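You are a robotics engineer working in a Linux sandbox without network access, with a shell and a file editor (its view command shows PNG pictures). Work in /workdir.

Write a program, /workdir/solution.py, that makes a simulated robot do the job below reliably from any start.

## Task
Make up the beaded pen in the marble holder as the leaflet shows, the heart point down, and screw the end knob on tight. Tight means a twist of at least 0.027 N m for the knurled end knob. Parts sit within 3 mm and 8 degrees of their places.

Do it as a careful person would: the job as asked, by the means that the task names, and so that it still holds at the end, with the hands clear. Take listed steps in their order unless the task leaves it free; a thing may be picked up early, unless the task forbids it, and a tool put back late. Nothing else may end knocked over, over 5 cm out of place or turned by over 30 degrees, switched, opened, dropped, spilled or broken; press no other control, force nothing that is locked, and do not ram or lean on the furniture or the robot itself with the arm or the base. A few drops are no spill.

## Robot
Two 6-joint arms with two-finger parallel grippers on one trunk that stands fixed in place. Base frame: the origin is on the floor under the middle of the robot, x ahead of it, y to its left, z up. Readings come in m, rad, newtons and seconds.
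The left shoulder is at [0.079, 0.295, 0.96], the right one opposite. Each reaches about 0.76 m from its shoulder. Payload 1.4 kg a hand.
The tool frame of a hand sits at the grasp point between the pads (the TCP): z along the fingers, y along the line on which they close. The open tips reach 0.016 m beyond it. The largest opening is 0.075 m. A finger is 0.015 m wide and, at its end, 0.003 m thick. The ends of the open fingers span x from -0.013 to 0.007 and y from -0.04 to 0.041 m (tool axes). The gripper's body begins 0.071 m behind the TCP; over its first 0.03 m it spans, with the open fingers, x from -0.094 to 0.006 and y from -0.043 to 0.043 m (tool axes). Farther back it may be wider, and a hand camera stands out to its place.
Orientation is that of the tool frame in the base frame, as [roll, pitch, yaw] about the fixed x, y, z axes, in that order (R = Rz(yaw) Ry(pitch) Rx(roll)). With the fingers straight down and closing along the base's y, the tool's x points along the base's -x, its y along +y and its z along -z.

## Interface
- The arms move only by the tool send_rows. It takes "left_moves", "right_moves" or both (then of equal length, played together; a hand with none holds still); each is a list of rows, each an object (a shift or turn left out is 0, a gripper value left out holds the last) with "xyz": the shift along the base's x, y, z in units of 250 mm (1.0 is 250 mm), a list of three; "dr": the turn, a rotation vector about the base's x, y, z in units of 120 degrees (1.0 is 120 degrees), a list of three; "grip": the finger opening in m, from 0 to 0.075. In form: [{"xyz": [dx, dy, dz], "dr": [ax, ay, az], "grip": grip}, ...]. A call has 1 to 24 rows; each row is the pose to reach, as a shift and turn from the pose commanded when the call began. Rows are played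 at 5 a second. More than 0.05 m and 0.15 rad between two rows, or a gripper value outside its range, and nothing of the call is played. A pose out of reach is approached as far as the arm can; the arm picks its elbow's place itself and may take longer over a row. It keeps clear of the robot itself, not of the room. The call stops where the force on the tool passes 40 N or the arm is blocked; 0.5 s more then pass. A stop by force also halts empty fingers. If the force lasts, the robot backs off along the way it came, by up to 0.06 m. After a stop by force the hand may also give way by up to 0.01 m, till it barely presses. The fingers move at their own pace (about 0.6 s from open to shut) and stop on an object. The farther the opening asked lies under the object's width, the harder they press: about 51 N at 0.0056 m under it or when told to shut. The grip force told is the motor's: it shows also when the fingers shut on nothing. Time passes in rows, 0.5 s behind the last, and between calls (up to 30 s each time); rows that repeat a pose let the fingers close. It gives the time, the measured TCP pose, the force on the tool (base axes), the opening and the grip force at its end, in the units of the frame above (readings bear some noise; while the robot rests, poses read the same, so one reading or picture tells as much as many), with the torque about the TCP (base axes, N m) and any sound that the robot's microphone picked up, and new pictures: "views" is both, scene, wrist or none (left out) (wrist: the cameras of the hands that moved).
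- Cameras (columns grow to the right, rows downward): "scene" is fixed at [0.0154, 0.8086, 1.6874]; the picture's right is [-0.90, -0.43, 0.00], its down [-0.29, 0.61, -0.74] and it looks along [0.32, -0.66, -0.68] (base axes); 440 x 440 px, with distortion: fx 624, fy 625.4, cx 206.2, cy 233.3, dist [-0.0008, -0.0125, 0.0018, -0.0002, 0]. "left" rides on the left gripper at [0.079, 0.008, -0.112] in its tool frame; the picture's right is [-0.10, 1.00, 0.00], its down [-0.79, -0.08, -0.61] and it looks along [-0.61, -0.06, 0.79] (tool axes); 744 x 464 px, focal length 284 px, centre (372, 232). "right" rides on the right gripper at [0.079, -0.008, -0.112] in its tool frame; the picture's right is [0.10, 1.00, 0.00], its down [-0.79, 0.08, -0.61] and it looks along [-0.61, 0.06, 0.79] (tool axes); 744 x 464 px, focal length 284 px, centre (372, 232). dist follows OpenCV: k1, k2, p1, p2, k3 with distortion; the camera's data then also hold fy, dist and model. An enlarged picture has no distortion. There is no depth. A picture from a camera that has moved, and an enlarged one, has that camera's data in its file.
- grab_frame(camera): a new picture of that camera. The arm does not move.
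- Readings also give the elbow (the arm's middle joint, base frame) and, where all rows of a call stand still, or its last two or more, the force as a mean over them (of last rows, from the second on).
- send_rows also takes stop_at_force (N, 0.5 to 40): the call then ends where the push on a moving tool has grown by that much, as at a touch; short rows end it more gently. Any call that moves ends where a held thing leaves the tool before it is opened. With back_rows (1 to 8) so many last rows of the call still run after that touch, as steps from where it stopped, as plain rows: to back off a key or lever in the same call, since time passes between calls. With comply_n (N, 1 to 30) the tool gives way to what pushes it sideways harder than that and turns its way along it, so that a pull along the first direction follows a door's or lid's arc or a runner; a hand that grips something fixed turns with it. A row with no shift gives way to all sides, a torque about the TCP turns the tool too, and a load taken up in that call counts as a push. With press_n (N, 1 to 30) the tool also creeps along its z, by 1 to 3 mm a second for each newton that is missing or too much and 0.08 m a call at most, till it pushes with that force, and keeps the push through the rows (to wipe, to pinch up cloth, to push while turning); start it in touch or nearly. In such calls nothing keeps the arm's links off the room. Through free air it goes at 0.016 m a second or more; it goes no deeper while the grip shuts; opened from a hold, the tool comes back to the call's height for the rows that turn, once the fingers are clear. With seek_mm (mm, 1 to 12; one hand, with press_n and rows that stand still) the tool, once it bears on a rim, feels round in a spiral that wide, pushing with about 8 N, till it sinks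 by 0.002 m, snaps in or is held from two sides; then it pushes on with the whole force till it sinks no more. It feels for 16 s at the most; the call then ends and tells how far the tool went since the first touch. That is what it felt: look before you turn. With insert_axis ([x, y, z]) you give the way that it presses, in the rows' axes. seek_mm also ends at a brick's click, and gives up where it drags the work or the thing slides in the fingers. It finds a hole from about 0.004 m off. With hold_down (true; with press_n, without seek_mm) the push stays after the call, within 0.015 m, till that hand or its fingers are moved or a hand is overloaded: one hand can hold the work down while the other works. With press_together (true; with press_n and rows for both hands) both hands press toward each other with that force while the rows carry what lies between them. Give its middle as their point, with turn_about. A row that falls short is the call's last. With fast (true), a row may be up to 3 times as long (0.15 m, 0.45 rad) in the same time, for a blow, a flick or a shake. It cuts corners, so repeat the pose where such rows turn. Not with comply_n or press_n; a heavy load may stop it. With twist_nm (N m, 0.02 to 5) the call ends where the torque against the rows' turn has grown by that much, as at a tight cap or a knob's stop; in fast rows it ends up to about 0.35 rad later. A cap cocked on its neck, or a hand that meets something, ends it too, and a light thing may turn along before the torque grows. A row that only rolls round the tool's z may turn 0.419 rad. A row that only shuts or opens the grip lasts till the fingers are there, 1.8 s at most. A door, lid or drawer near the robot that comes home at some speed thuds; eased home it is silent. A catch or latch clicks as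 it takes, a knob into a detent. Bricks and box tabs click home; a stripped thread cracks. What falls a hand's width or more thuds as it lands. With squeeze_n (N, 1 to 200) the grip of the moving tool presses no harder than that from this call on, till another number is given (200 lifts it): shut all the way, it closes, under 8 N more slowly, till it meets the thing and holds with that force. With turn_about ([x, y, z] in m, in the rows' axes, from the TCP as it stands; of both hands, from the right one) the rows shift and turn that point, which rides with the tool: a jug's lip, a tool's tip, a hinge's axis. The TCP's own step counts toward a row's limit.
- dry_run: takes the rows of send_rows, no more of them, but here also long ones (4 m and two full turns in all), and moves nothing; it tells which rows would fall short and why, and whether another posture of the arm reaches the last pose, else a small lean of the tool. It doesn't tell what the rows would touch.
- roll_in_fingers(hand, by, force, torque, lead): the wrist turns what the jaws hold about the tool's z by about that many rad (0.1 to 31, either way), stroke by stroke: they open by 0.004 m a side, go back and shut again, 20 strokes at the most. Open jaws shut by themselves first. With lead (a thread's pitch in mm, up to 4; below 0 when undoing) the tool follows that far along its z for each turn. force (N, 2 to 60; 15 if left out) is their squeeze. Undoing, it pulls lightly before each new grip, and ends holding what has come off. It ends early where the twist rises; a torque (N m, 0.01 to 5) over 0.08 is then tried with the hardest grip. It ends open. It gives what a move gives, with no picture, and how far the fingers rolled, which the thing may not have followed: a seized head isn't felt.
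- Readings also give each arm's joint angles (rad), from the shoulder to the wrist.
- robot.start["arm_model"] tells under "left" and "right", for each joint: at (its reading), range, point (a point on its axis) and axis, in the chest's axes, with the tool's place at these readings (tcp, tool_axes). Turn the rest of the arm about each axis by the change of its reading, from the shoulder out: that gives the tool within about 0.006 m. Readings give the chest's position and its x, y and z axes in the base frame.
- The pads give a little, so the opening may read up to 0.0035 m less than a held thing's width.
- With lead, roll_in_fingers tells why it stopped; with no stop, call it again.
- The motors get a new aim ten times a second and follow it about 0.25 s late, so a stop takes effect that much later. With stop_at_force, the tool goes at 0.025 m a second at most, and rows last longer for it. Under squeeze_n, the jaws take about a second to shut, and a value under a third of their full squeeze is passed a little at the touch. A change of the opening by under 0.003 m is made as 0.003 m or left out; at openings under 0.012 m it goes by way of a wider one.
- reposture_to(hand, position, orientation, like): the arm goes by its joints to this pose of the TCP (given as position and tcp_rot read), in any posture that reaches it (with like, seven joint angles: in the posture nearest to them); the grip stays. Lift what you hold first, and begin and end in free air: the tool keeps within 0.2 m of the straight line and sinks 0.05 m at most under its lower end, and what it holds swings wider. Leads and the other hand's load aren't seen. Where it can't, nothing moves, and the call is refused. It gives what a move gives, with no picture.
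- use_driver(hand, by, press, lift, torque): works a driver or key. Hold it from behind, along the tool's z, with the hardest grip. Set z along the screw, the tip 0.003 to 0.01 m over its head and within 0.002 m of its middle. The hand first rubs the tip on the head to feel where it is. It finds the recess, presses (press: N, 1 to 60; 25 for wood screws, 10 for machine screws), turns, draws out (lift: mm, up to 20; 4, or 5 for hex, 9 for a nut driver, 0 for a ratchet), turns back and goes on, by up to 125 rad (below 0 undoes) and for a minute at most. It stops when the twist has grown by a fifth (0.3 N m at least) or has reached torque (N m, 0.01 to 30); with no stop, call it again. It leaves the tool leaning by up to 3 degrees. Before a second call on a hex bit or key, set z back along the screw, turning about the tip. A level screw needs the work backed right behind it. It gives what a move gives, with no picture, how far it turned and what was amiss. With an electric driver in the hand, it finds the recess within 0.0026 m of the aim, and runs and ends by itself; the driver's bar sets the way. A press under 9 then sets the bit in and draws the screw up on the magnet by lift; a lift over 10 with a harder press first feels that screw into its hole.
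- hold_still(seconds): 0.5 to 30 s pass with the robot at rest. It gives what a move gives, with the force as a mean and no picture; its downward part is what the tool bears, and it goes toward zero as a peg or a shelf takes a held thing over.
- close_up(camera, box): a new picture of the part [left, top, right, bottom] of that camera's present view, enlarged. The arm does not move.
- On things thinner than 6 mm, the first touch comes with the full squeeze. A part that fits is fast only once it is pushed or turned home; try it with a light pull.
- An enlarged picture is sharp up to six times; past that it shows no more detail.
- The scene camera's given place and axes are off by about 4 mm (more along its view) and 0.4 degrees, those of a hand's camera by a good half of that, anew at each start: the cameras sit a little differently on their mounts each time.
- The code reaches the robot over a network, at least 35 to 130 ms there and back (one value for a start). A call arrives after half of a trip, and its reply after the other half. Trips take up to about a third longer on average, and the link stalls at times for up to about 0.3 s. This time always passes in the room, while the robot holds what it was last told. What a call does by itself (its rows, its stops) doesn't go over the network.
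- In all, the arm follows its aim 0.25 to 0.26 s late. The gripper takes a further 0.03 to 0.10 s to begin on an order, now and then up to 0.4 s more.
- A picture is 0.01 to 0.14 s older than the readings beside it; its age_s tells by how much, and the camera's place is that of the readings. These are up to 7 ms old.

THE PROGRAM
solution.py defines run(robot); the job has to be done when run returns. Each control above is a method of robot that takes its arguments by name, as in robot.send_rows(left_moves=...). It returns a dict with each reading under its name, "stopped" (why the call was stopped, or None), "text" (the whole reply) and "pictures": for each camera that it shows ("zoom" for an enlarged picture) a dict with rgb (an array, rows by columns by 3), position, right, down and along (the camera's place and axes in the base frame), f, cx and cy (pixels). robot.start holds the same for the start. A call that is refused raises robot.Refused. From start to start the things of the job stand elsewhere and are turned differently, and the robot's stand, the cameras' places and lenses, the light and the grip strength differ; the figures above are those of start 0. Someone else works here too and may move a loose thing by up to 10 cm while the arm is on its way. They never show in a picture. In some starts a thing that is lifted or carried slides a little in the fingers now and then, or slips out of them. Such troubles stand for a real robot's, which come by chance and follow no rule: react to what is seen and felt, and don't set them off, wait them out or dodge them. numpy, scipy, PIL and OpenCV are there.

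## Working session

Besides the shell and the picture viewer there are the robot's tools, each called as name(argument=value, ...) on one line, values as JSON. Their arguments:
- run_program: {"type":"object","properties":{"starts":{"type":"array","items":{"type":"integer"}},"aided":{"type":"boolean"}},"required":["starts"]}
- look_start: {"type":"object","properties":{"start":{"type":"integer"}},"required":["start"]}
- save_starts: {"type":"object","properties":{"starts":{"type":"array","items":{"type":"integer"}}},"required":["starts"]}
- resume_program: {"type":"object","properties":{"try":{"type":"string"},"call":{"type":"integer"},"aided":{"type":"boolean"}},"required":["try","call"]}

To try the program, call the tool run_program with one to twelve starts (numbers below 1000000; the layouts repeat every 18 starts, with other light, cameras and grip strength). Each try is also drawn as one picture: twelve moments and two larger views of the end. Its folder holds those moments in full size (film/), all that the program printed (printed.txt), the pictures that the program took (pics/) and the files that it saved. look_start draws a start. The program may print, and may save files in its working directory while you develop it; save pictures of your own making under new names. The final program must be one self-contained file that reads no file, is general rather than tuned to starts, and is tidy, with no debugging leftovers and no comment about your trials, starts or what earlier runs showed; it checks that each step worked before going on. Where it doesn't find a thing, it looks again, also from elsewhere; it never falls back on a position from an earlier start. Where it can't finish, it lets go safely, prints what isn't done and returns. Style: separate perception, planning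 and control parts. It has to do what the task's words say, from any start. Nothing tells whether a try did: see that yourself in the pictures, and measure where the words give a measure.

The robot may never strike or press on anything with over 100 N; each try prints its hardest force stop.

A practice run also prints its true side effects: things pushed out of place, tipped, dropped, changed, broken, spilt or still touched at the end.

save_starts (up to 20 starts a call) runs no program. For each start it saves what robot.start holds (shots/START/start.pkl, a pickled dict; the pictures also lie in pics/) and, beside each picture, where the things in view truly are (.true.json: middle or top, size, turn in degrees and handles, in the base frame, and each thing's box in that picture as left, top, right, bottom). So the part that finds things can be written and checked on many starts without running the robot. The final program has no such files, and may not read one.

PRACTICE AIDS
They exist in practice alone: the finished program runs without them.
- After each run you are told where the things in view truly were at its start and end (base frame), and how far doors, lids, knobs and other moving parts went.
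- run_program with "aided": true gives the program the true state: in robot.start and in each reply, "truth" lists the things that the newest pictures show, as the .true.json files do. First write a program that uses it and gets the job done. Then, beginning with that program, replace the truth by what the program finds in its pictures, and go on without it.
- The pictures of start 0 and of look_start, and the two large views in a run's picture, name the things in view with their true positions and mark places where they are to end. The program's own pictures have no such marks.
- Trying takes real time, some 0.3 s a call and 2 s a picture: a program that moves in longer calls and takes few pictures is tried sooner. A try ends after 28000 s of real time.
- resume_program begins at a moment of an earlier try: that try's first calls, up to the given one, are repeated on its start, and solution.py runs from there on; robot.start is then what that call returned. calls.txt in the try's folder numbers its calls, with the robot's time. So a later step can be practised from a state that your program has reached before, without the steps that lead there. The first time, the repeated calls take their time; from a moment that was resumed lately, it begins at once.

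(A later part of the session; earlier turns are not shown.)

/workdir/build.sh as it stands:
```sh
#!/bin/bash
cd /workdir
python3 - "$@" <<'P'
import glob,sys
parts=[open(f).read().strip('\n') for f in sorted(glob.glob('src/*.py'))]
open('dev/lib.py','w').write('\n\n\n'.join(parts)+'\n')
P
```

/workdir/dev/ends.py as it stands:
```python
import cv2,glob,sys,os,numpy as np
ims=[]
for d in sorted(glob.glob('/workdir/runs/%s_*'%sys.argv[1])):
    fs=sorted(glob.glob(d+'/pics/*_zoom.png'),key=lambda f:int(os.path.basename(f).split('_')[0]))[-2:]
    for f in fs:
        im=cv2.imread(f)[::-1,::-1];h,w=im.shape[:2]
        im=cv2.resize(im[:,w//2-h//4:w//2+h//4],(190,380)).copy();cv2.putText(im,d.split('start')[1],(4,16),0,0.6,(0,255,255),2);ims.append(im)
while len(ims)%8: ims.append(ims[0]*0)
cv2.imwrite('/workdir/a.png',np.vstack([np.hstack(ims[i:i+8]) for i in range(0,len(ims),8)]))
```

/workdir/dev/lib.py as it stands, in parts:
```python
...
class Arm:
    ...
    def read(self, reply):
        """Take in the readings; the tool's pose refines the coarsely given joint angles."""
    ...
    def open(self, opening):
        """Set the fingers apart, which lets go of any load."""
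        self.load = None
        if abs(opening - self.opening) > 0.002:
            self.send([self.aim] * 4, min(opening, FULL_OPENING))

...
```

```bash
cd /workdir && grep -n "^# [A-Z]" dev/lib.py; sed -n '/^class Job/,$p' dev/lib.py | head -c 29000
```

```text
28:# Geometry
184:# Shapes of the parts, the hand and the things around them
327:# The tape dispenser about its middle, with its pink blade toward -x: corners, margin and height of each piece.
483:# Perception: cameras and self-calibration
686:# Perception: fitting a part's outline
896:# Perception: what stands where on the table
1210:# Perception: exact poses from enlarged pictures
1419:# Planning: free space, routes and places to look from
1424:# Near the ends of a route less room will do: at most so much there, and so much more for each metre from there.
1432:# Poses of the left hand from which the table is mapped: x, y, z, and yaw, tilt and lean in degrees.
1641:# Planning: grasps, and where a held part goes
1931:# Control
2393:# The job
class Job:
    """The leaflet's steps. After a setback the table is mapped anew and the work goes on from what is seen."""

    def __init__(self, robot):
        self.crew = Crew(robot)
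        self.screwing = Screwing(self.crew)
        self.placed = 0             # so many parts of ORDER are seen to be in place
        self.unconfirmed = False    # the next one has been brought there, and may have been left in place too
        self.tight = False
        self.attempts = 0           # to deliver the part in hand
        self.views = {}             # the pictures by which each loose part was identified

    @property
    def scene(self):
        return self.crew.scene

    @property
    def beads_on(self):
        return int(np.clip(self.placed - 1, 0, len(BEADS)))

    @property
    def mishaps(self):
        """What a step may raise; the last two come of pictures to which nothing can be fitted."""
        return Setback, self.crew.arms[0].robot.Refused, ValueError, cv2.error

    def run(self):
        for _ in range(MOST_SETBACKS):
            try:
                self.stand_back(keep=BARREL)
                self.take_stock()
                while self.placed < len(ORDER):
                    self.place(ORDER[self.placed])
                self.tighten()
                self.crew.withdraw()
                print("The pen is made up and its knob is tight.")
                return
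            except self.mishaps as setback:
                self.note(setback)
        self.give_up()

    def note(self, setback):
        print("Setback:", setback)
        for arm in self.crew.arms:
            arm.planner.shunned.append(arm.joints)

    def stand_back(self, keep=None):
        """Take the hands out of the work. A part is first set down, so as not to be carried about over the floor."""
        for arm in self.crew.arms:
            if arm.load and arm.load.kind is not keep:
                with contextlib.suppress(*self.mishaps):
                    self.crew.rise(arm)
                    self.put_down(arm)
        self.crew.withdraw()

    def give_up(self):
        with contextlib.suppress(*self.mishaps):
            self.stand_back()
        missing = [f"the {kind.name} is not in place" for kind in ORDER[self.placed:]]
        missing += ["the knob is not tight"] * (not self.tight)
        print("Not done:", "; ".join(missing) or "the hands are not clear")

    # ---- Knowing where things are

    def take_stock(self):
        """Map the table, and find the socket or the pen exactly."""
        self.unconfirmed &= not any(arm.load for arm in self.crew.arms)
        self.crew.survey(with_pen=self.placed > 0 or self.unconfirmed)
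        scene = self.scene
        if scene.pen:
            views = self.crew.inspect([scene.pen.at(-0.03), scene.pen.at(ROD_TOP + KNOB.height)], 0.015, scene.pen)
            self.read_pen(views, slack=0.0005)
            return
        scene.holder, scene.socket_yaw = locate_socket(self.crew.inspect(scene.holder, 0.02), scene.holder, fewest=2)
        self.placed, self.unconfirmed = 0, False
        scene.soundings.append(scene.holder - HOLDER_HEIGHT * UP)
        self.clear_holder()

    def read_pen(self, views, slack):
        """Locate the pen, and count the part that was last let go if it shows in its place."""
        scene, kind = self.scene, ORDER[min(self.placed, len(ORDER) - 1)]
        scene.pen, views = locate_pen(views, scene.pen, self.beads_on, slack=slack)
        scene.holder = scene.pen.at(MOUTH_LEVEL)
        if self.unconfirmed:
            seat = seat_of(kind, self.beads_on)
            height = seat if kind is BARREL else height_on_pen(views, scene.pen, kind, seat)
            self.unconfirmed = False
            if height is None or abs(height - seat) > 0.004:
                return False
            self.placed += 1
        return True

    def examine(self, sighting):
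        """Look closely at a sighting, and put what is found there in its place."""
        scene = self.scene
        points = [sighting.at(-0.1), sighting.at(0.1)] if sighting.kind is BARREL else sighting.p
        views = self.crew.inspect(points, 0.022)
        part = identify(views, sighting)
        scene.parts.remove(sighting)
        if part is None or any(other.identified and norm(other.p - part.p) < 0.008 for other in scene.parts):
            return
        scene.parts = [other for other in scene.parts if other.identified
                       or part.block.aside(other.p) > 0.004 and not other.kind is part.kind is BARREL] + [part]
        self.views[part] = views
        if part.kind is not BARREL and not scene.support(part):
            scene.soundings.append(np.r_[part.p[:2], part.foot])

    def find(self, kind):
        while True:
            for part in self.scene.parts:
                if part.identified and part.kind is kind:
                    return part
            sightings = [part for part in self.scene.parts if not part.identified and part.kind.colour == kind.colour]
            if not sightings:
                raise Setback(f"the {kind.name} is not to be seen")
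            self.examine(sightings[0])

    # ---- Taking parts up and setting them down

    def clear_holder(self):
        """Move those parts away from the holder that could hardly be taken once the pen stands in it."""
        def near_holder():
            return [part for part in self.scene.parts
                    if part.kind is not BARREL and norm((part.p - self.scene.holder)[:2]) < 0.11]

        if any(arm.load for arm in self.crew.arms):
            return
        while sightings := [part for part in near_holder() if not part.identified]:
            self.examine(sightings[0])
        for part in near_holder():
            way = plan_clearing(self.crew.planners, self.scene, part)
            if way:
                self.put_down(self.pick(way[0], part), way[1])

    def fetch(self, kind):
        """Get a part into one hand in such a way that it can go to its place. Returns that arm."""
        for arm in self.crew.arms:
            if arm.load and arm.load.kind is kind and self.attempts < 3:
                return arm
            if arm.load:
                self.put_down(arm)
        for detours in range(4):
            part = self.find(kind)
            grasp, spot = FetchPlan(self.crew.planners, self.scene, self.beads_on).best(part, may_detour=not detours)
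            arm = self.pick(grasp, part)
            if spot is None:
                return arm
            self.put_down(arm, spot)
        raise Setback(f"the {kind.name} cannot be held in a useful way")

    def pick(self, grasp, part):
        arm, kind = self.crew.arms[self.crew.planners.index(grasp.planner)], part.kind
        self.crew.park(arm.partner)
        arm.open(grasp.opening)
        p, R = grasp.tool_pose(part)
        self.crew.travel(arm, p + STANDOFF * UP, R)
        arm.settle(p + 0.022 * UP, R, tolerance=0.002)
        view = arm.zoom(part.points, 0.012)
        found = relocate(self.views[part] + [view], part)
        if found is None and sight_gap(part.p, view.place - part.p, self.scene.obstacles(without=self.scene.parts)) < 0:
            found = part
        if found is None or norm(found.p - part.p) > 0.010:
            raise Setback(f"the {kind.name} is not where it lay")
        p, R = grasp.tool_pose(found)
        arm.settle(p + 0.012 * UP, R, tolerance=0.001)
        on_table = kind is not BARREL and (p + fingertips(grasp.opening) @ R.T)[:, 2].min() < found.foot + 0.002
        arm.move(p - TOUCH * on_table * UP, R, step=0.004, free=False)
        if not on_table:
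            arm.settle(p, R, tolerance=0.0012, tries=2)
        if kind.is_ball:
            arm.pinch(grasp.load.width - PINCH)
        else:
            arm.shut(kind.squeeze)
        self.scene.parts.remove(part)
        arm.load, self.attempts = grasp.load_at(found, arm.pose[0], arm.opening), 0
        arm.shift(STANDOFF * UP, step=0.01, free=False)
        return arm

    def put_down(self, arm, pose=None):
        """Set the load down on the table at this tool pose; else at any free spot, or back where it was taken."""
        self.crew.park(arm.partner)
        if pose is None and arm.load.kind is not BARREL:
            ways = plan_put_downs(arm.planner, self.scene, arm.load, arm.partner.planner.parked_obstacle)
            pose = ways[0][1] if ways else None
        p, R = pose or (arm.load.picked_at, arm.load.picked_with)
        self.crew.travel(arm, p + STANDOFF * UP, R)
        arm.settle(p + 0.01 * UP, R, tolerance=0.001)
        if pose:
            p = p + (self.scene.table_at(p) - 0.001 - arm.load.part(p, R).foot) * UP
        arm.move(p, R, step=0.003, free=False)
        part = arm.load.part(*arm.pose)
        self.scene.parts.append(part.as_sighting())
        self.unconfirmed = False
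        arm.open(arm.load.width + 0.010)
        arm.shift(STANDOFF * UP, step=0.01, free=False)

    # ---- Putting parts on

    def place(self, kind):
        """Fetch a part and deliver it. If that fails with the part still in hand, it gets another try at once."""
        worker = self.fetch(kind)
        try:
            self.deliver(worker)
        except Setback as setback:
            if not worker.load:
                raise
            self.note(setback)
            self.crew.rise(worker)
            if kind is BARREL:
                self.crew.seek_holder(worker.partner)
            self.deliver(worker)

    def deliver(self, worker):
        """Bring the worker's load to its place, let go, and see that it is there."""
        kind, self.attempts = worker.load.kind, self.attempts + 1
        self.crew.park(worker.partner)
        cost, turn = plan_delivery(worker.planner, self.scene, worker.load, self.beads_on,
                                   worker.partner.planner.parked_obstacle)
        if np.isinf(cost):
            raise Setback(f"the {kind.name} cannot be brought to its place as it is held")
        target, travel = target_of(self.scene, kind, self.beads_on)
        self.crew.travel(worker, *self.pose_over(worker, turn, FIRST_HOVER))
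        self.unconfirmed = True
        self.post_watcher(worker, target, self.pose_over(worker, spin(-FIRST_TURN * (kind is KNOB)) @ turn, -travel))
        if kind is BARREL:
            self.insert_barrel(worker, turn)
        elif kind is KNOB:
            self.start_knob(worker, turn)
        else:
            self.thread_bead(worker, turn)
        self.let_go(worker)
        self.scene.pen = self.scene.pen or standing_pen(self.scene.holder)
        own, watching = self.watch(worker)
        views = [own, watching] if watching.inside(watching.project(self.scene.pen.at(COLLAR_TOP))) else [own]
        if not self.read_pen(views, slack=[0.0001, 0.002][:len(views)]):
            self.unconfirmed = True
            raise Setback(f"the {kind.name} does not show on the pen")
        self.crew.rise(worker)

    def let_go(self, worker):
        worker.open(worker.load.width + 0.02)
        worker.shift(0.025 * UP, step=0.008, free=False)

    def post_watcher(self, worker, target, lowest):
        """Find a place from which the idle hand's camera makes out both the load and its target."""
        reason = "it cannot get near"
        for _ in self.crew.watch_posts(worker, target, lowest):
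            try:
                self.measure(worker, in_both=True)
                return
            except Setback as setback:
                reason = setback
        raise Setback(f"the {worker.partner.side} camera has no view of the work: {reason}")

    def pose_over(self, worker, turn, gap):
        return pose_over(self.scene, worker.load, self.beads_on, turn, gap)

    def watch(self, worker):
        """Pictures of the work by the working hand and by the watching one."""
        pen = self.scene.pen
        points = [pen.at(-0.005), pen.at(ROD_TOP + 0.005)] if pen else [self.scene.holder]
        if worker.load:
            points.append(worker.load.part(*worker.pose).at(COLLAR_TOP))
        return [arm.zoom(points, 0.012) for arm in (worker, worker.partner)]

    def measure(self, worker, in_both=False):
        """Locate the load and its target. Returns where the load's lower end is from the target, across and along."""
        scene, load, (p, R) = self.scene, worker.load, worker.pose
        whole = close = self.watch(worker)
        if load.kind is not BARREL:
            close = [arm.zoom(load.part(p, R).points, 0.014) for arm in (worker, worker.partner)]
        part, close = locate_load(close, load, in_both)
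        load.offset, load.turn = (part.p - p) @ R, R.T @ part.R
        views = [view.displaced(fitted.place - view.place) for view, fitted in zip(whole, close)]
        if load.kind is BARREL:
            if part.foot > scene.holder[2] + 0.007:
                mouth = locate_socket(views, scene.holder, fewest=1)[0]
                if norm(mouth - scene.holder) > 0.010:
                    raise Setback("the holder is not where it stood")
                scene.holder = mouth
            offset = part.at(-ROD_TOP) - scene.holder
        else:
            scene.pen = locate_pen(views, scene.pen, self.beads_on, part)[0]
            offset = (part.at(-load.kind.height / 2) - scene.pen.at(ROD_TOP)) @ scene.pen.R
        return norm(offset[:2]), offset[2]

    def insert_barrel(self, worker, turn):
        for _ in range(5):
            worker.settle(*self.pose_over(worker, turn, HOVER), tolerance=0.0012, tries=2)
            if self.measure(worker)[0] < 0.002:
                break
        else:
            raise Setback("the barrel cannot be lined up")
        for twist in np.radians([0, 8, -8, 16, -16, 24, -24]):
            worker.move(*self.pose_over(worker, spin(twist) @ turn, -INSERTION), step=0.004,
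                        pivot=worker.load.offset, free=False)
            across, along = self.measure(worker)
            if along < 0.005 - INSERTION:
                barrel = worker.load.part(*worker.pose)
                if tip_shows([arm.zoom(barrel.at(-ROD_TOP), 0.03) for arm in self.crew.arms], barrel):
                    raise Setback("the barrel has gone down beside the holder")
                return
            if across > 0.005 or along > -0.005:
                break
        raise Setback("the barrel does not go into the socket")

    def line_up(self, worker, turn):
        """Hover the load so that the shoulder alone will bring it onto the rod. Returns how far over the rod it is."""
        load, standing, joints = worker.load, self.scene.pen, None
        for attempt in range(10):
            if joints is None:
                joints, reached = worker.model.joints_for(*self.pose_over(worker, turn, 0.0), worker.joints)
                if not reached or joints[ELBOW] < LEAST_BEND:
                    break
                worker.swing_to(worker.raised(joints, 1.7 * HOVER))
                joints = worker.raised(joints, HOVER)
            worker.swing_to(joints)
            along = self.measure(worker)[1]
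            part, pen = load.part(*worker.pose), self.scene.pen
            if along < 0.003 and pen.p[2] > standing.p[2] + 0.005:
                worker.dip(pen.p[2] - standing.p[2])
                self.let_go(worker)
                raise Setback(f"the {load.kind.name} sticks on the rod")
            miss, joints = worker.landing(part.at(-load.kind.height / 2), pen.at(ROD_TOP))
            askew = angle_between(part.axis, pen.axis) > np.radians(3.5) or norm(joints - worker.joints) > 0.025
            if askew or not 0.4 * HOVER < along < 1.7 * HOVER:
                joints = None
            elif miss < 0.0008 + 0.00008 * attempt:
                return along
        raise Setback(f"the {load.kind.name} cannot be lined up")

    def thread_bead(self, worker, turn):
        load = worker.load
        for _ in range(4):
            worker.dip(self.line_up(worker, turn) + 0.008)
            across, along = self.measure(worker)
            if across < 0.002 and along > -0.004:
                worker.dip(0.006)
                across, along = self.measure(worker)
            if across < 0.0045 and along < -0.004:
                travel = target_of(self.scene, load.kind, self.beads_on)[1] - load.overhang
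                worker.move(*self.pose_over(worker, turn, -travel), step=0.005, free=False)
                return
            worker.dip(along - HOVER)
        raise Setback(f"the {load.kind.name} does not go onto the rod")

    def start_knob(self, worker, turn):
        """Set the knob on the rod and give it a first turn."""
        self.screwing.turned = 0.0
        for _ in range(4):
            along, standing = self.line_up(worker, turn), self.scene.pen
            try:
                worker.dip(along + 0.004)
                if self.thread_holds(worker, standing):
                    self.scene.pen = standing
                    worker.move(*self.pose_over(worker, spin(-FIRST_TURN) @ turn, -0.001), step=0.002,
                                pivot=worker.load.offset, free=False)
                    return
            except Setback:
                if worker.load:         # taking the knob away might draw the pen out of the holder
                    self.let_go(worker)
                raise
        raise Setback("the knob does not go onto the rod")

    def thread_holds(self, worker, standing):
        """Pull lightly at the knob, till it comes away or lifts the pen a little."""
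        for lift in (0.010, 0.005, 0.005):
            worker.dip(-lift)
            if self.measure(worker)[1] > 0.003:
                return False
            if self.scene.pen.p[2] > standing.p[2] + 0.003:
                break
        return True

    def tighten(self):
        if not self.tight:
            self.placed, self.unconfirmed = len(ORDER) - 1, True        # after a setback the knob is looked for again
            self.screwing.run()
            self.placed, self.unconfirmed, self.tight = len(ORDER), False, True


def run(robot):
    Job(robot).run()
```

```bash
cd /workdir && grep -nE "open\(|truth|pickle|imwrite|\.save|time\.sleep|start [0-9]|trial|debug|TODO" dev/lib.py; awk 'length>120' dev/lib.py | wc -l; grep -n "print(" dev/lib.py
```

```text
2122:    def open(self, opening):
2220:                arm.open(arm.opening + 0.010)
2230:                arm.open(FULL_OPENING)
2350:        arm.open(self.OPENING)
2356:        self.arm.open(self.OPENING)
2554:        arm.open(grasp.opening)
2594:        arm.open(arm.load.width + 0.010)
2641:        worker.open(worker.load.width + 0.02)
0
1062:def footprint(points):
1113:    middle, yaw, size = footprint(points)
1127:    middle, yaw, size = footprint(points)
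2389:        print("The pen leans a little in its socket.")
2436:                print("The pen is made up and its knob is tight.")
2443:        print("Setback:", setback)
2461:        print("Not done:", "; ".join(missing) or "the hands are not clear")
```

```bash
cd /workdir && ./build.sh && cp dev/lib.py solution.py && python3 -c "import ast;ast.parse(open('solution.py').read());print('ok')" && diff solution.py runs/057_start252/solution.py
```

```text
ok
2633,2635c2633
<         own, watching = self.watch(worker)
<         views = [own, watching] if watching.inside(watching.project(self.scene.pen.at(COLLAR_TOP))) else [own]
<         if not self.read_pen(views, slack=[0.0001, 0.002][:len(views)]):
---
>         if not self.read_pen(self.watch(worker), slack=[0.0001, 0.002]):
```

run_program(starts=[264,265,266,267,268,269,270,271,272,273,274,275], aided=false)

```text
start 264: the program ran to its end; ended at 1938 s after 955 calls; force stops 0; side effects: none; picture: runs/058_start264/film.png
truly, at the start (base frame, m): marble pen holder middle [0.448, 0.194, 0.762], turned 103.0 degrees; pen barrel middle [0.565, 0.227, 0.761], turned 118.0 degrees; purple bead middle [0.631, 0.074, 0.747], turned 87.0 degrees; gold spacer middle [0.58, 0.054, 0.744], turned -99.0 degrees; heart bead middle [0.541, 0.029, 0.75], turned 155.0 degrees; gold spacer middle [0.452, -0.057, 0.744], turned -113.0 degrees; green bead middle [0.494, 0.037, 0.747], turned 72.0 degrees; knurled end knob middle [0.535, 0.103, 0.748], turned 32.0 degrees; pen rest middle [0.552, 0.252, 0.75], turned -62.0 degrees; roll rest middle [0.505, -0.6, 0.745], turned -90.0 degrees; green washi roll middle [0.504, -0.628, 0.767], turned 0.0 degrees; washi dispenser middle [0.537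, -0.27, 0.78], turned -90.0 degrees; roll rest middle [0.595, -0.6, 0.745], turned -90.0 degrees
truly, at the end (base frame, m): marble pen holder middle [0.447, 0.194, 0.762], turned 101.0 degrees; pen barrel middle [0.447, 0.194, 0.827], turned -85.0 degrees; purple bead middle [0.448, 0.194, 0.843], turned 77.0 degrees; gold spacer middle [0.447, 0.194, 0.882], turned -104.0 degrees; heart bead middle [0.447, 0.193, 0.868], turned 143.0 degrees; gold spacer middle [0.447, 0.194, 0.854], turned -102.0 degrees; green bead middle [0.447, 0.194, 0.893], turned 89.0 degrees; knurled end knob middle [0.447, 0.194, 0.91], turned 20.0 degrees; purple washi roll middle [0.504, -0.573, 0.767], turned 0.0 degrees; washi dispenser middle [0.537, -0.27, 0.78], turned -90.0 degrees; green washi roll middle [0.504, -0.628, 0.767], turned 0.0 degrees; roll rest middle [0.505, -0.6, 0.745], turned -90.0 degrees; pen rest middle [0.551, 0.253, 0.75], turned -62.0 degrees
Setback: the green bead is not where it lay
Setback: the green bead does not go onto the rod
Setback: the green bead does not go onto the rod
The pen is made up and its knob is tight.

start 265: the program ran to its end; ended at 1467 s after 705 calls; force stops 0; side effects: none; picture: runs/058_start265/film.png
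truly, at the start (base frame, m): marble pen holder middle [0.512, 0.149, 0.762], turned -93.0 degrees; pen barrel middle [0.374, 0.141, 0.761], turned 89.0 degrees; purple bead middle [0.483, 0.047, 0.747], turned -9.0 degrees; gold spacer middle [0.421, 0.18, 0.744], turned 112.0 degrees; heart bead middle [0.467, -0.049, 0.75], turned -77.0 degrees; gold spacer middle [0.478, 0.001, 0.744], turned 142.0 degrees; green bead middle [0.37, -0.064, 0.747], turned 51.0 degrees; knurled end knob middle [0.35, 0.031, 0.748], turned -6.0 degrees; pen rest middle [0.375, 0.17, 0.75], turned -91.0 degrees; bead board middle [0.435, -0.16, 0.748], turned -90.0 degrees; washi dispenser middle [0.437, -0.32, 0.78], turned -90.0 degrees; leaflet middle [0.654, -0.01, 0.883], turned -90.0 degrees
truly, at the end (base frame, m): marble pen holder middle [0.512, 0.149, 0.762], turned -94.0 degrees; pen barrel middle [0.512, 0.149, 0.827], turned -40.0 degrees; purple bead middle [0.513, 0.149, 0.843], turned -12.0 degrees; gold spacer middle [0.513, 0.149, 0.854], turned 83.0 degrees; heart bead middle [0.513, 0.149, 0.868], turned -36.0 degrees; gold spacer middle [0.512, 0.149, 0.882], turned 132.0 degrees; green bead middle [0.512, 0.149, 0.893], turned 68.0 degrees; knurled end knob middle [0.512, 0.149, 0.91], turned 23.0 degrees; washi dispenser middle [0.437, -0.32, 0.78], turned -90.0 degrees; purple washi roll middle [0.404, -0.623, 0.767], turned 0.0 degrees; pen rest middle [0.375, 0.17, 0.75], turned -91.0 degrees; roll rest middle [0.405, -0.65, 0.745], turned -90.0 degrees; green washi roll middle [0.404, -0.678, 0.767], turned 0.0 degrees; bead board middle [0.435, -0.16, 0.748], turned -90.0 degrees; pink washi roll middle [0.494, -0.623, 0.767], turned 0.0 degrees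; leaflet middle [0.653, -0.45, 0.883], turned -90.0 degrees
The pen is made up and its knob is tight.

start 266: the program ran to its end; ended at 1690 s after 841 calls; force stops 0; side effects: none; picture: runs/058_start266/film.png
truly, at the start (base frame, m): marble pen holder middle [0.418, 0.195, 0.762], turned 114.0 degrees; pen barrel middle [0.512, 0.34, 0.761], turned 88.0 degrees; purple bead middle [0.556, -0.022, 0.747], turned -31.0 degrees; gold spacer middle [0.445, 0.318, 0.744], turned 98.0 degrees; heart bead middle [0.538, 0.218, 0.75], turned -3.0 degrees; gold spacer middle [0.539, 0.173, 0.744], turned -80.0 degrees; green bead middle [0.499, 0.206, 0.747], turned -156.0 degrees; knurled end knob middle [0.383, -0.074, 0.748], turned 58.0 degrees; bead board middle [0.496, 0.03, 0.748], turned -103.0 degrees; washi dispenser middle [0.487, -0.12, 0.78], turned -90.0 degrees; pen rest middle [0.514, 0.369, 0.75], turned -92.0 degrees; leaflet middle [0.668, 0.223, 0.883], turned -96.0 degrees
truly, at the end (base frame, m): marble pen holder middle [0.418, 0.195, 0.762], turned 113.0 degrees; pen barrel middle [0.418, 0.195, 0.827], turned -73.0 degrees; purple bead middle [0.417, 0.195, 0.843], turned -17.0 degrees; gold spacer middle [0.417, 0.195, 0.854], turned 80.0 degrees; heart bead middle [0.418, 0.195, 0.868], turned -29.0 degrees; gold spacer middle [0.418, 0.195, 0.882], turned -83.0 degrees; green bead middle [0.418, 0.195, 0.893], turned -151.0 degrees; knurled end knob middle [0.418, 0.195, 0.91], turned 92.0 degrees; purple washi roll middle [0.454, -0.423, 0.767], turned 0.0 degrees; green washi roll middle [0.454, -0.478, 0.767], turned 0.0 degrees; roll rest middle [0.455, -0.45, 0.745], turned -90.0 degrees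; pen rest middle [0.514, 0.369, 0.75], turned -92.0 degrees; pink washi roll middle [0.544, -0.423, 0.767], turned 0.0 degrees; wooden spindle middle [0.499, -0.569, 0.76], turned 0.0 degrees; roll rest middle [0.545, -0.45, 0.745], turned -90.0 degrees; spindle rest middle [0.5, -0.575, 0.745], turned -90.0 degrees
Setback: the purple bead is not where it lay
The pen is made up and its knob is tight.

start 267: the program ran to its end; ended at 1619 s after 771 calls; force stops 0; side effects: none; picture: runs/058_start267/film.png
truly, at the start (base frame, m): marble pen holder middle [0.567, 0.21, 0.762], turned -169.0 degrees; pen barrel middle [0.444, 0.171, 0.761], turned 84.0 degrees; purple bead middle [0.512, 0.04, 0.747], turned 115.0 degrees; gold spacer middle [0.542, 0.094, 0.744], turned -59.0 degrees; heart bead middle [0.505, 0.089, 0.75], turned -43.0 degrees; gold spacer middle [0.414, 0.02, 0.744], turned -153.0 degrees; green bead middle [0.389, -0.239, 0.747], turned 32.0 degrees; knurled end knob middle [0.372, -0.136, 0.748], turned 126.0 degrees; pen rest middle [0.447, 0.2, 0.75], turned -96.0 degrees; bead board middle [0.485, -0.11, 0.748], turned -90.0 degrees; washi dispenser middle [0.487, -0.27, 0.78], turned -90.0 degrees; leaflet middle [0.704, 0.04, 0.883], turned -90.0 degrees
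truly, at the end (base frame, m): marble pen holder middle [0.567, 0.21, 0.762], turned -170.0 degrees; pen barrel middle [0.567, 0.21, 0.827], turned 4.0 degrees; purple bead middle [0.567, 0.21, 0.843], turned 155.0 degrees; gold spacer middle [0.568, 0.21, 0.882], turned -37.0 degrees; heart bead middle [0.568, 0.21, 0.868], turned -19.0 degrees; gold spacer middle [0.568, 0.21, 0.854], turned -125.0 degrees; green bead middle [0.567, 0.21, 0.893], turned 70.0 degrees; knurled end knob middle [0.567, 0.21, 0.91], turned -169.0 degrees; purple washi roll middle [0.454, -0.573, 0.767], turned 0.0 degrees; washi dispenser middle [0.487, -0.27, 0.78], turned -90.0 degrees; pen rest middle [0.447, 0.2, 0.75], turned -96.0 degrees; roll rest middle [0.455, -0.6, 0.745], turned -90.0 degrees; green washi roll middle [0.454, -0.628, 0.767], turned 0.0 degrees; pink washi roll middle [0.544, -0.573, 0.767], turned 0.0 degrees; roll rest middle [0.545, -0.6, 0.745], turned -90.0 degrees
Setback: the gold spacer cannot be lined up
Setback: the gold spacer cannot be brought to its place as it is held
The pen is made up and its knob is tight.

start 268: the program ran to its end; ended at 1395 s after 639 calls; force stops 0; side effects: none; picture: runs/058_start268/film.png
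truly, at the start (base frame, m): marble pen holder middle [0.544, 0.094, 0.762], turned 91.0 degrees; pen barrel middle [0.441, 0.283, 0.761], turned 117.0 degrees; purple bead middle [0.468, 0.049, 0.747], turned -52.0 degrees; gold spacer middle [0.404, 0.147, 0.744], turned -67.0 degrees; heart bead middle [0.571, -0.091, 0.75], turned 40.0 degrees; gold spacer middle [0.563, 0.163, 0.744], turned 150.0 degrees; green bead middle [0.401, -0.095, 0.747], turned 157.0 degrees; bead board middle [0.485, -0.06, 0.748], turned -90.0 degrees; washi dispenser middle [0.487, -0.22, 0.78], turned -90.0 degrees; pen rest middle [0.428, 0.309, 0.75], turned -63.0 degrees
truly, at the end (base frame, m): marble pen holder middle [0.544, 0.094, 0.762], turned 91.0 degrees; pen barrel middle [0.544, 0.094, 0.827], turned -34.0 degrees; purple bead middle [0.543, 0.094, 0.843], turned -50.0 degrees; gold spacer middle [0.543, 0.095, 0.882], turned -62.0 degrees; heart bead middle [0.543, 0.095, 0.868], turned 56.0 degrees; gold spacer middle [0.543, 0.095, 0.854], turned -168.0 degrees; green bead middle [0.543, 0.095, 0.893], turned 172.0 degrees; knurled end knob middle [0.544, 0.095, 0.91], turned 74.0 degrees; pen rest middle [0.428, 0.309, 0.75], turned -63.0 degrees; purple washi roll middle [0.454, -0.523, 0.767], turned 0.0 degrees; green washi roll middle [0.454, -0.578, 0.767], turned 0.0 degrees; roll rest middle [0.455, -0.55, 0.745], turned -90.0 degrees; washi dispenser middle [0.487, -0.22, 0.78], turned -90.0 degrees; pink washi roll middle [0.544, -0.523, 0.767], turned 0.0 degrees; roll rest middle [0.545, -0.55, 0.745], turned -90.0 degrees; wooden spindle middle [0.499, -0.669, 0.76], turned 0.0 degrees
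The pen is made up and its knob is tight.

start 269: the program ran to its end; ended at 1403 s after 667 calls; force stops 0; side effects: none; picture: runs/058_start269/film.png
truly, at the start (base frame, m): marble pen holder middle [0.303, 0.189, 0.762], turned -5.0 degrees; pen barrel middle [0.394, 0.198, 0.761], turned 79.0 degrees; purple bead middle [0.471, 0.081, 0.747], turned -162.0 degrees; gold spacer middle [0.383, -0.009, 0.744], turned 177.0 degrees; heart bead middle [0.296, 0.1, 0.75], turned 163.0 degrees; gold spacer middle [0.474, 0.043, 0.744], turned 79.0 degrees; green bead middle [0.369, 0.036, 0.747], turned -107.0 degrees; knurled end knob middle [0.312, -0.04, 0.748], turned -97.0 degrees; pen rest middle [0.4, 0.226, 0.75], turned -101.0 degrees; bead board middle [0.385, -0.11, 0.748], turned -90.0 degrees; washi dispenser middle [0.387, -0.27, 0.78], turned -90.0 degrees; leaflet middle [0.604, 0.04, 0.883], turned -90.0 degrees
truly, at the end (base frame, m): marble pen holder middle [0.303, 0.189, 0.762], turned -6.0 degrees; pen barrel middle [0.303, 0.189, 0.827], turned 48.0 degrees; purple bead middle [0.303, 0.189, 0.843], turned 165.0 degrees; gold spacer middle [0.304, 0.189, 0.882], turned 154.0 degrees; heart bead middle [0.304, 0.189, 0.868], turned 131.0 degrees; gold spacer middle [0.303, 0.189, 0.854], turned 76.0 degrees; green bead middle [0.304, 0.189, 0.893], turned -111.0 degrees; knurled end knob middle [0.303, 0.189, 0.91], turned -75.0 degrees; purple washi roll middle [0.354, -0.573, 0.767], turned 0.0 degrees; washi dispenser middle [0.387, -0.27, 0.78], turned -90.0 degrees; roll rest middle [0.355, -0.6, 0.745], turned -90.0 degrees; green washi roll middle [0.354, -0.628, 0.767], turned 0.0 degrees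; pen rest middle [0.399, 0.227, 0.75], turned -100.0 degrees; pink washi roll middle [0.444, -0.573, 0.767], turned 0.0 degrees; roll rest middle [0.445, -0.6, 0.745], turned -90.0 degrees; leaflet middle [0.603, -0.4, 0.883], turned -90.0 degrees
The pen is made up and its knob is tight.

start 270: the program ran to its end; ended at 1369 s after 638 calls; force stops 0; side effects: none; picture: runs/058_start270/film.png
truly, at the start (base frame, m): marble pen holder middle [0.407, 0.258, 0.762], turned -4.0 degrees; pen barrel middle [0.511, 0.178, 0.761], turned 104.0 degrees; purple bead middle [0.482, -0.141, 0.757], turned 15.0 degrees; gold spacer middle [0.397, -0.055, 0.744], turned -7.0 degrees; heart bead middle [0.437, 0.041, 0.75], turned -147.0 degrees; gold spacer middle [0.579, 0.079, 0.744], turned -62.0 degrees; green bead middle [0.388, -0.091, 0.747], turned -125.0 degrees; knurled end knob middle [0.427, 0.181, 0.748], turned -3.0 degrees; pen rest middle [0.504, 0.206, 0.75], turned -76.0 degrees; purple washi roll middle [0.454, -0.573, 0.767], turned 0.0 degrees; green washi roll middle [0.454, -0.628, 0.767], turned 0.0 degrees; roll rest middle [0.455, -0.6, 0.745], turned -90.0 degrees; washi dispenser middle [0.487, -0.27, 0.78], turned -90.0 degrees; pink washi roll middle [0.544, -0.573, 0.767], turned 0.0 degrees; roll rest middle [0.545, -0.6, 0.745], turned -90.0 degrees; bead board middle [0.479, -0.09, 0.748], turned -89.0 degrees
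truly, at the end (base frame, m): marble pen holder middle [0.407, 0.258, 0.762], turned -4.0 degrees; pen barrel middle [0.407, 0.258, 0.827], turned -11.0 degrees; purple bead middle [0.407, 0.258, 0.843], turned 24.0 degrees; gold spacer middle [0.408, 0.257, 0.882], turned 0.0 degrees; heart bead middle [0.407, 0.257, 0.868], turned 158.0 degrees; gold spacer middle [0.408, 0.257, 0.854], turned -47.0 degrees; green bead middle [0.408, 0.257, 0.893], turned -89.0 degrees; knurled end knob middle [0.408, 0.258, 0.91], turned 40.0 degrees; purple washi roll middle [0.454, -0.573, 0.767], turned 0.0 degrees; washi dispenser middle [0.487, -0.27, 0.78], turned -90.0 degrees; roll rest middle [0.455, -0.6, 0.745], turned -90.0 degrees; green washi roll middle [0.454, -0.628, 0.767], turned 0.0 degrees; pen rest middle [0.505, 0.207, 0.75], turned -76.0 degrees; pink washi roll middle [0.544, -0.573, 0.767], turned 0.0 degrees
The pen is made up and its knob is tight.

start 271: the program ran to its end; ended at 1578 s after 740 calls; force stops 0; side effects: none; picture: runs/058_start271/film.png
truly, at the start (base frame, m): marble pen holder middle [0.517, 0.098, 0.762], turned 15.0 degrees; pen barrel middle [0.489, 0.246, 0.761], turned 102.0 degrees; purple bead middle [0.566, -0.082, 0.747], turned -27.0 degrees; gold spacer middle [0.376, -0.008, 0.744], turned 122.0 degrees; heart bead middle [0.391, 0.267, 0.75], turned -131.0 degrees; gold spacer middle [0.581, -0.122, 0.744], turned -163.0 degrees; green bead middle [0.415, 0.162, 0.747], turned 51.0 degrees; knurled end knob middle [0.596, 0.056, 0.748], turned 157.0 degrees; pen rest middle [0.483, 0.275, 0.75], turned -78.0 degrees; purple washi roll middle [0.454, -0.522, 0.767], turned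 0.0 degrees; green washi roll middle [0.454, -0.577, 0.767], turned 0.0 degrees; roll rest middle [0.455, -0.55, 0.745], turned -90.0 degrees; pink washi roll middle [0.544, -0.523, 0.767], turned 0.0 degrees; washi dispenser middle [0.488, -0.22, 0.78], turned -90.0 degrees; roll rest middle [0.545, -0.55, 0.745], turned -90.0 degrees; bead board middle [0.485, -0.06, 0.748], turned -90.0 degrees
truly, at the end (base frame, m): marble pen holder middle [0.517, 0.098, 0.762], turned 14.0 degrees; pen barrel middle [0.517, 0.098, 0.827], turned -50.0 degrees; purple bead middle [0.517, 0.098, 0.843], turned -3.0 degrees; gold spacer middle [0.516, 0.098, 0.854], turned 151.0 degrees; heart bead middle [0.517, 0.099, 0.868], turned 171.0 degrees; gold spacer middle [0.516, 0.099, 0.882], turned -76.0 degrees; green bead middle [0.516, 0.099, 0.893], turned 23.0 degrees; knurled end knob middle [0.516, 0.099, 0.91], turned 127.0 degrees; purple washi roll middle [0.454, -0.522, 0.767], turned 0.0 degrees; green washi roll middle [0.454, -0.577, 0.767], turned 0.0 degrees; roll rest middle [0.455, -0.55, 0.745], turned -90.0 degrees; pen rest middle [0.482, 0.275, 0.75], turned -78.0 degrees; washi dispenser middle [0.488, -0.22, 0.78], turned -90.0 degrees; pink washi roll middle [0.544, -0.523, 0.767], turned 0.0 degrees; roll rest middle [0.545, -0.55, 0.745], turned -90.0 degrees; wooden spindle middle [0.499, -0.669, 0.76], turned 0.0 degrees
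Setback: the pen is not where it stood
Setback: the gold spacer does not show between the fingers
The pen leans a little in its socket.
The pen is made up and its knob is tight.

start 272: the program ran to its end; ended at 1416 s after 692 calls; force stops 0; side effects: none; picture: runs/058_start272/film.png
truly, at the start (base frame, m): marble pen holder middle [0.602, 0.073, 0.762], turned 9.0 degrees; pen barrel middle [0.571, 0.233, 0.761], turned 120.0 degrees; purple bead middle [0.443, -0.11, 0.747], turned -104.0 degrees; gold spacer middle [0.65, 0.193, 0.744], turned -88.0 degrees; heart bead middle [0.437, 0.06, 0.75], turned 12.0 degrees; gold spacer middle [0.529, -0.005, 0.744], turned 156.0 degrees; green bead middle [0.521, 0.045, 0.747], turned -62.0 degrees; knurled end knob middle [0.488, 0.111, 0.748], turned 98.0 degrees; pen rest middle [0.556, 0.258, 0.75], turned -60.0 degrees; bead board middle [0.535, -0.11, 0.748], turned -90.0 degrees; washi dispenser middle [0.537, -0.27, 0.78], turned -90.0 degrees
truly, at the end (base frame, m): marble pen holder middle [0.602, 0.073, 0.762], turned 9.0 degrees; pen barrel middle [0.602, 0.073, 0.827], turned -57.0 degrees; purple bead middle [0.602, 0.073, 0.843], turned -106.0 degrees; gold spacer middle [0.602, 0.073, 0.882], turned -99.0 degrees; heart bead middle [0.602, 0.073, 0.868], turned -32.0 degrees; gold spacer middle [0.602, 0.073, 0.854], turned 155.0 degrees; green bead middle [0.602, 0.073, 0.893], turned -52.0 degrees; knurled end knob middle [0.602, 0.073, 0.91], turned 112.0 degrees; purple washi roll middle [0.504, -0.573, 0.767], turned 0.0 degrees; washi dispenser middle [0.537, -0.27, 0.78], turned -90.0 degrees; roll rest middle [0.505, -0.6, 0.745], turned -90.0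 degrees; green washi roll middle [0.504, -0.628, 0.767], turned 0.0 degrees; pen rest middle [0.556, 0.258, 0.75], turned -60.0 degrees
The pen is made up and its knob is tight.

start 273: the program ran to its end; ended at 1600 s after 857 calls; force stops 0; side effects: none; picture: runs/058_start273/film.png
truly, at the start (base frame, m): marble pen holder middle [0.486, 0.095, 0.762], turned 9.0 degrees; pen barrel middle [0.421, 0.284, 0.761], turned 95.0 degrees; purple bead middle [0.57, -0.102, 0.747], turned 118.0 degrees; gold spacer middle [0.469, 0.174, 0.744], turned -113.0 degrees; heart bead middle [0.574, 0.023, 0.75], turned 65.0 degrees; gold spacer middle [0.398, 0.009, 0.744], turned 2.0 degrees; green bead middle [0.365, 0.039, 0.747], turned -165.0 degrees; knurled end knob middle [0.497, 0.216, 0.748], turned 128.0 degrees; bead board middle [0.485, -0.06, 0.748], turned -90.0 degrees; washi dispenser middle [0.487, -0.22, 0.78], turned -90.0 degrees; pen rest middle [0.419, 0.313, 0.75], turned -85.0 degrees; leaflet middle [0.704, 0.09, 0.883], turned -90.0 degrees
truly, at the end (base frame, m): marble pen holder middle [0.488, 0.097, 0.762], turned 9.0 degrees; pen barrel middle [0.488, 0.097, 0.827], turned -58.0 degrees; purple bead middle [0.488, 0.097, 0.843], turned -65.0 degrees; gold spacer middle [0.488, 0.097, 0.854], turned -142.0 degrees; heart bead middle [0.488, 0.097, 0.868], turned 52.0 degrees; gold spacer middle [0.488, 0.097, 0.882], turned 18.0 degrees; green bead middle [0.488, 0.097, 0.893], turned -142.0 degrees; knurled end knob middle [0.488, 0.097, 0.91], turned -170.0 degrees; pen rest middle [0.419, 0.313, 0.75], turned -85.0 degrees; purple washi roll middle [0.454, -0.523, 0.767], turned 0.0 degrees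; green washi roll middle [0.454, -0.578, 0.767], turned 0.0 degrees; roll rest middle [0.455, -0.55, 0.745], turned -90.0 degrees; washi dispenser middle [0.487, -0.22, 0.78], turned -90.0 degrees; pink washi roll middle [0.544, -0.523, 0.767], turned 0.0 degrees; roll rest middle [0.545, -0.55, 0.745], turned -90.0 degrees; wooden spindle middle [0.499, -0.669, 0.76], turned 0.0 degrees
Setback: the purple bead does not go onto the rod
Setback: the end knob is not where it lay
The pen is made up and its knob is tight.

start 274: the program ran to its end; ended at 1434 s after 676 calls; force stops 0; side effects: none; picture: runs/058_start274/film.png
truly, at the start (base frame, m): marble pen holder middle [0.41, 0.158, 0.762], turned -180.0 degrees; pen barrel middle [0.56, 0.12, 0.761], turned 82.0 degrees; purple bead middle [0.461, -0.018, 0.747], turned -145.0 degrees; gold spacer middle [0.457, -0.122, 0.754], turned 150.0 degrees; heart bead middle [0.386, -0.187, 0.75], turned 38.0 degrees; gold spacer middle [0.566, -0.204, 0.744], turned 33.0 degrees; green bead middle [0.504, 0.004, 0.747], turned -23.0 degrees; knurled end knob middle [0.551, 0.003, 0.748], turned -42.0 degrees; bead board middle [0.483, -0.137, 0.748], turned -90.0 degrees; washi dispenser middle [0.487, -0.32, 0.78], turned -90.0 degrees; pen rest middle [0.564, 0.149, 0.75], turned -98.0 degrees; leaflet middle [0.685, 0.027, 0.883], turned -91.0 degrees
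truly, at the end (base frame, m): marble pen holder middle [0.41, 0.158, 0.762], turned -180.0 degrees; pen barrel middle [0.41, 0.158, 0.827], turned -5.0 degrees; purple bead middle [0.411, 0.158, 0.843], turned -145.0 degrees; gold spacer middle [0.411, 0.159, 0.854], turned 170.0 degrees; heart bead middle [0.41, 0.159, 0.868], turned 43.0 degrees; gold spacer middle [0.41, 0.159, 0.882], turned 99.0 degrees; green bead middle [0.411, 0.159, 0.893], turned -14.0 degrees; knurled end knob middle [0.41, 0.159, 0.91], turned -27.0 degrees; washi dispenser middle [0.487, -0.32, 0.78], turned -90.0 degrees; purple washi roll middle [0.454, -0.623, 0.767], turned 0.0 degrees; roll rest middle [0.455, -0.65, 0.745], turned -90.0 degrees; green washi roll middle [0.454, -0.678, 0.767], turned 0.0 degrees; bead board middle [0.483, -0.137, 0.748], turned -90.0 degrees
The pen is made up and its knob is tight.

start 275: the program ran to its end; ended at 1541 s after 711 calls; force stops 0; side effects: none; picture: runs/058_start275/film.png
truly, at the start (base frame, m): marble pen holder middle [0.56, 0.133, 0.762], turned -148.0 degrees; pen barrel middle [0.542, 0.291, 0.761], turned 109.0 degrees; purple bead middle [0.454, 0.002, 0.747], turned -22.0 degrees; gold spacer middle [0.438, 0.06, 0.744], turned 157.0 degrees; heart bead middle [0.61, 0.27, 0.75], turned 80.0 degrees; gold spacer middle [0.458, 0.245, 0.744], turned 17.0 degrees; green bead middle [0.636, 0.032, 0.747], turned -23.0 degrees; knurled end knob middle [0.459, 0.135, 0.748], turned 33.0 degrees; pen rest middle [0.532, 0.319, 0.75], turned -71.0 degrees; bead board middle [0.535, -0.01, 0.748], turned -90.0 degrees; washi dispenser middle [0.537, -0.17, 0.78], turned -90.0 degrees
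truly, at the end (base frame, m): marble pen holder middle [0.56, 0.133, 0.762], turned -148.0 degrees; pen barrel middle [0.56, 0.133, 0.827], turned -34.0 degrees; purple bead middle [0.56, 0.132, 0.843], turned -27.0 degrees; gold spacer middle [0.559, 0.133, 0.854], turned 91.0 degrees; heart bead middle [0.559, 0.133, 0.868], turned 52.0 degrees; gold spacer middle [0.559, 0.133, 0.882], turned -16.0 degrees; green bead middle [0.559, 0.133, 0.893], turned -70.0 degrees; knurled end knob middle [0.56, 0.133, 0.91], turned 66.0 degrees; purple washi roll middle [0.504, -0.473, 0.767], turned 0.0 degrees; green washi roll middle [0.504, -0.528, 0.767], turned 0.0 degrees; roll rest middle [0.505, -0.5, 0.745], turned -90.0 degrees; pen rest middle [0.532, 0.319, 0.75], turned -71.0 degrees; pink washi roll middle [0.594, -0.473, 0.767], turned 0.0 degrees
Setback: the gold spacer is not where it lay
The pen is made up and its knob is tight.
```

```bash
cd /workdir && python3 dev/ends.py 058 && cat dev/pp.py && cat dev/lg.sh; ls runs/058_start264 | head; ls runs/058_start264/pics | wc -l
```

```text
import sys,glob,cv2,numpy as np,os
d=glob.glob('/workdir/runs/%03d_start%s'%tuple(int(x) if i==0 else x for i,x in enumerate(sys.argv[1].split('.'))))[0]
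S=float(os.environ.get('S',0.55));C=int(os.environ.get('C',4));ims=[]
for n in sys.argv[2:]:
    f=glob.glob(d+'/pics/%03d_*.png'%int(n))[0]
    im=cv2.resize(cv2.imread(f),None,fx=S,fy=S,interpolation=cv2.INTER_AREA)[::-1,::-1].copy()
    cv2.putText(im,n,(4,14),0,0.5,(0,255,255));ims.append(im)
while len(ims)%C: ims.append(0*ims[0])
cv2.imwrite('/workdir/a.png',np.vstack([np.hstack(ims[i:i+C]) for i in range(0,len(ims),C)]))
#!/bin/bash
# lg.sh RUNDIR [from] [to]  short log
awk -v a=${2:-0} -v b=${3:-99999} -F'[][]' '{n=$2+0; if(n>=a&&n<=b) print}' /workdir/runs/$1/log.txt | grep -v "^\[[0-9]*\]  \+\(pen\|socket\|load\)" | cut -c1-${W:-170}
calls.txt
film
film.png
pics
printed.txt
solution.py
674
```

View /workdir/a.png

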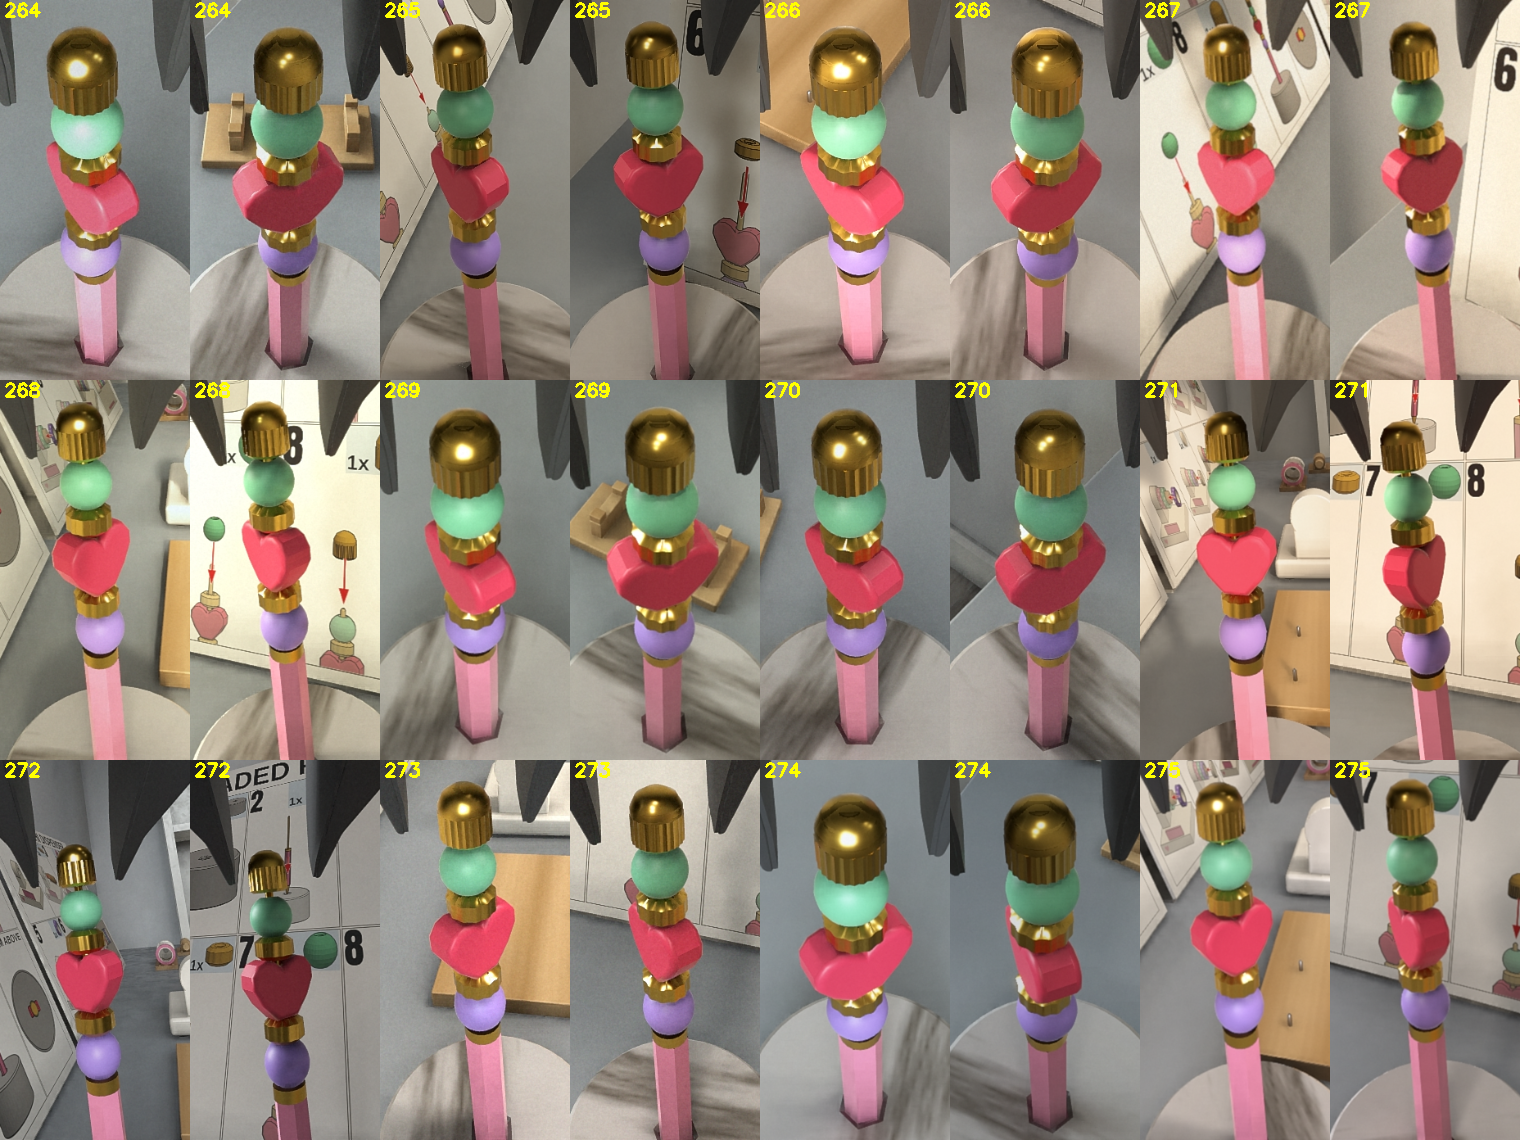

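```bash
cd /workdir && for s in 264 265 266 267 268 269 270 271 272 273 274 275; do echo "== $s"; grep -ciE "thud|left the tool|leaves the tool|slip|crack" runs/058_start$s/calls.txt; done; head -5 runs/058_start271/calls.txt; cat runs/058_start271/printed.txt; awk '{print $0}' runs/058_start271/calls.txt | cut -c1-140 | grep -nE "squeeze|stop" | head -40
```

```text
== 264
0
== 265
0
== 266
0
== 267
0
== 268
0
== 269
0
== 270
0
== 271
0
== 272
0
== 273
0
== 274
0
== 275
0
1 2.4 s send_rows
2 6.2 s send_rows
3 8.5 s send_rows
4 8.6 s grab_frame
5 8.6 s close_up
Setback: the pen is not where it stood
Setback: the gold spacer does not show between the fingers
The pen leans a little in its socket.
The pen is made up and its knob is tight.
```

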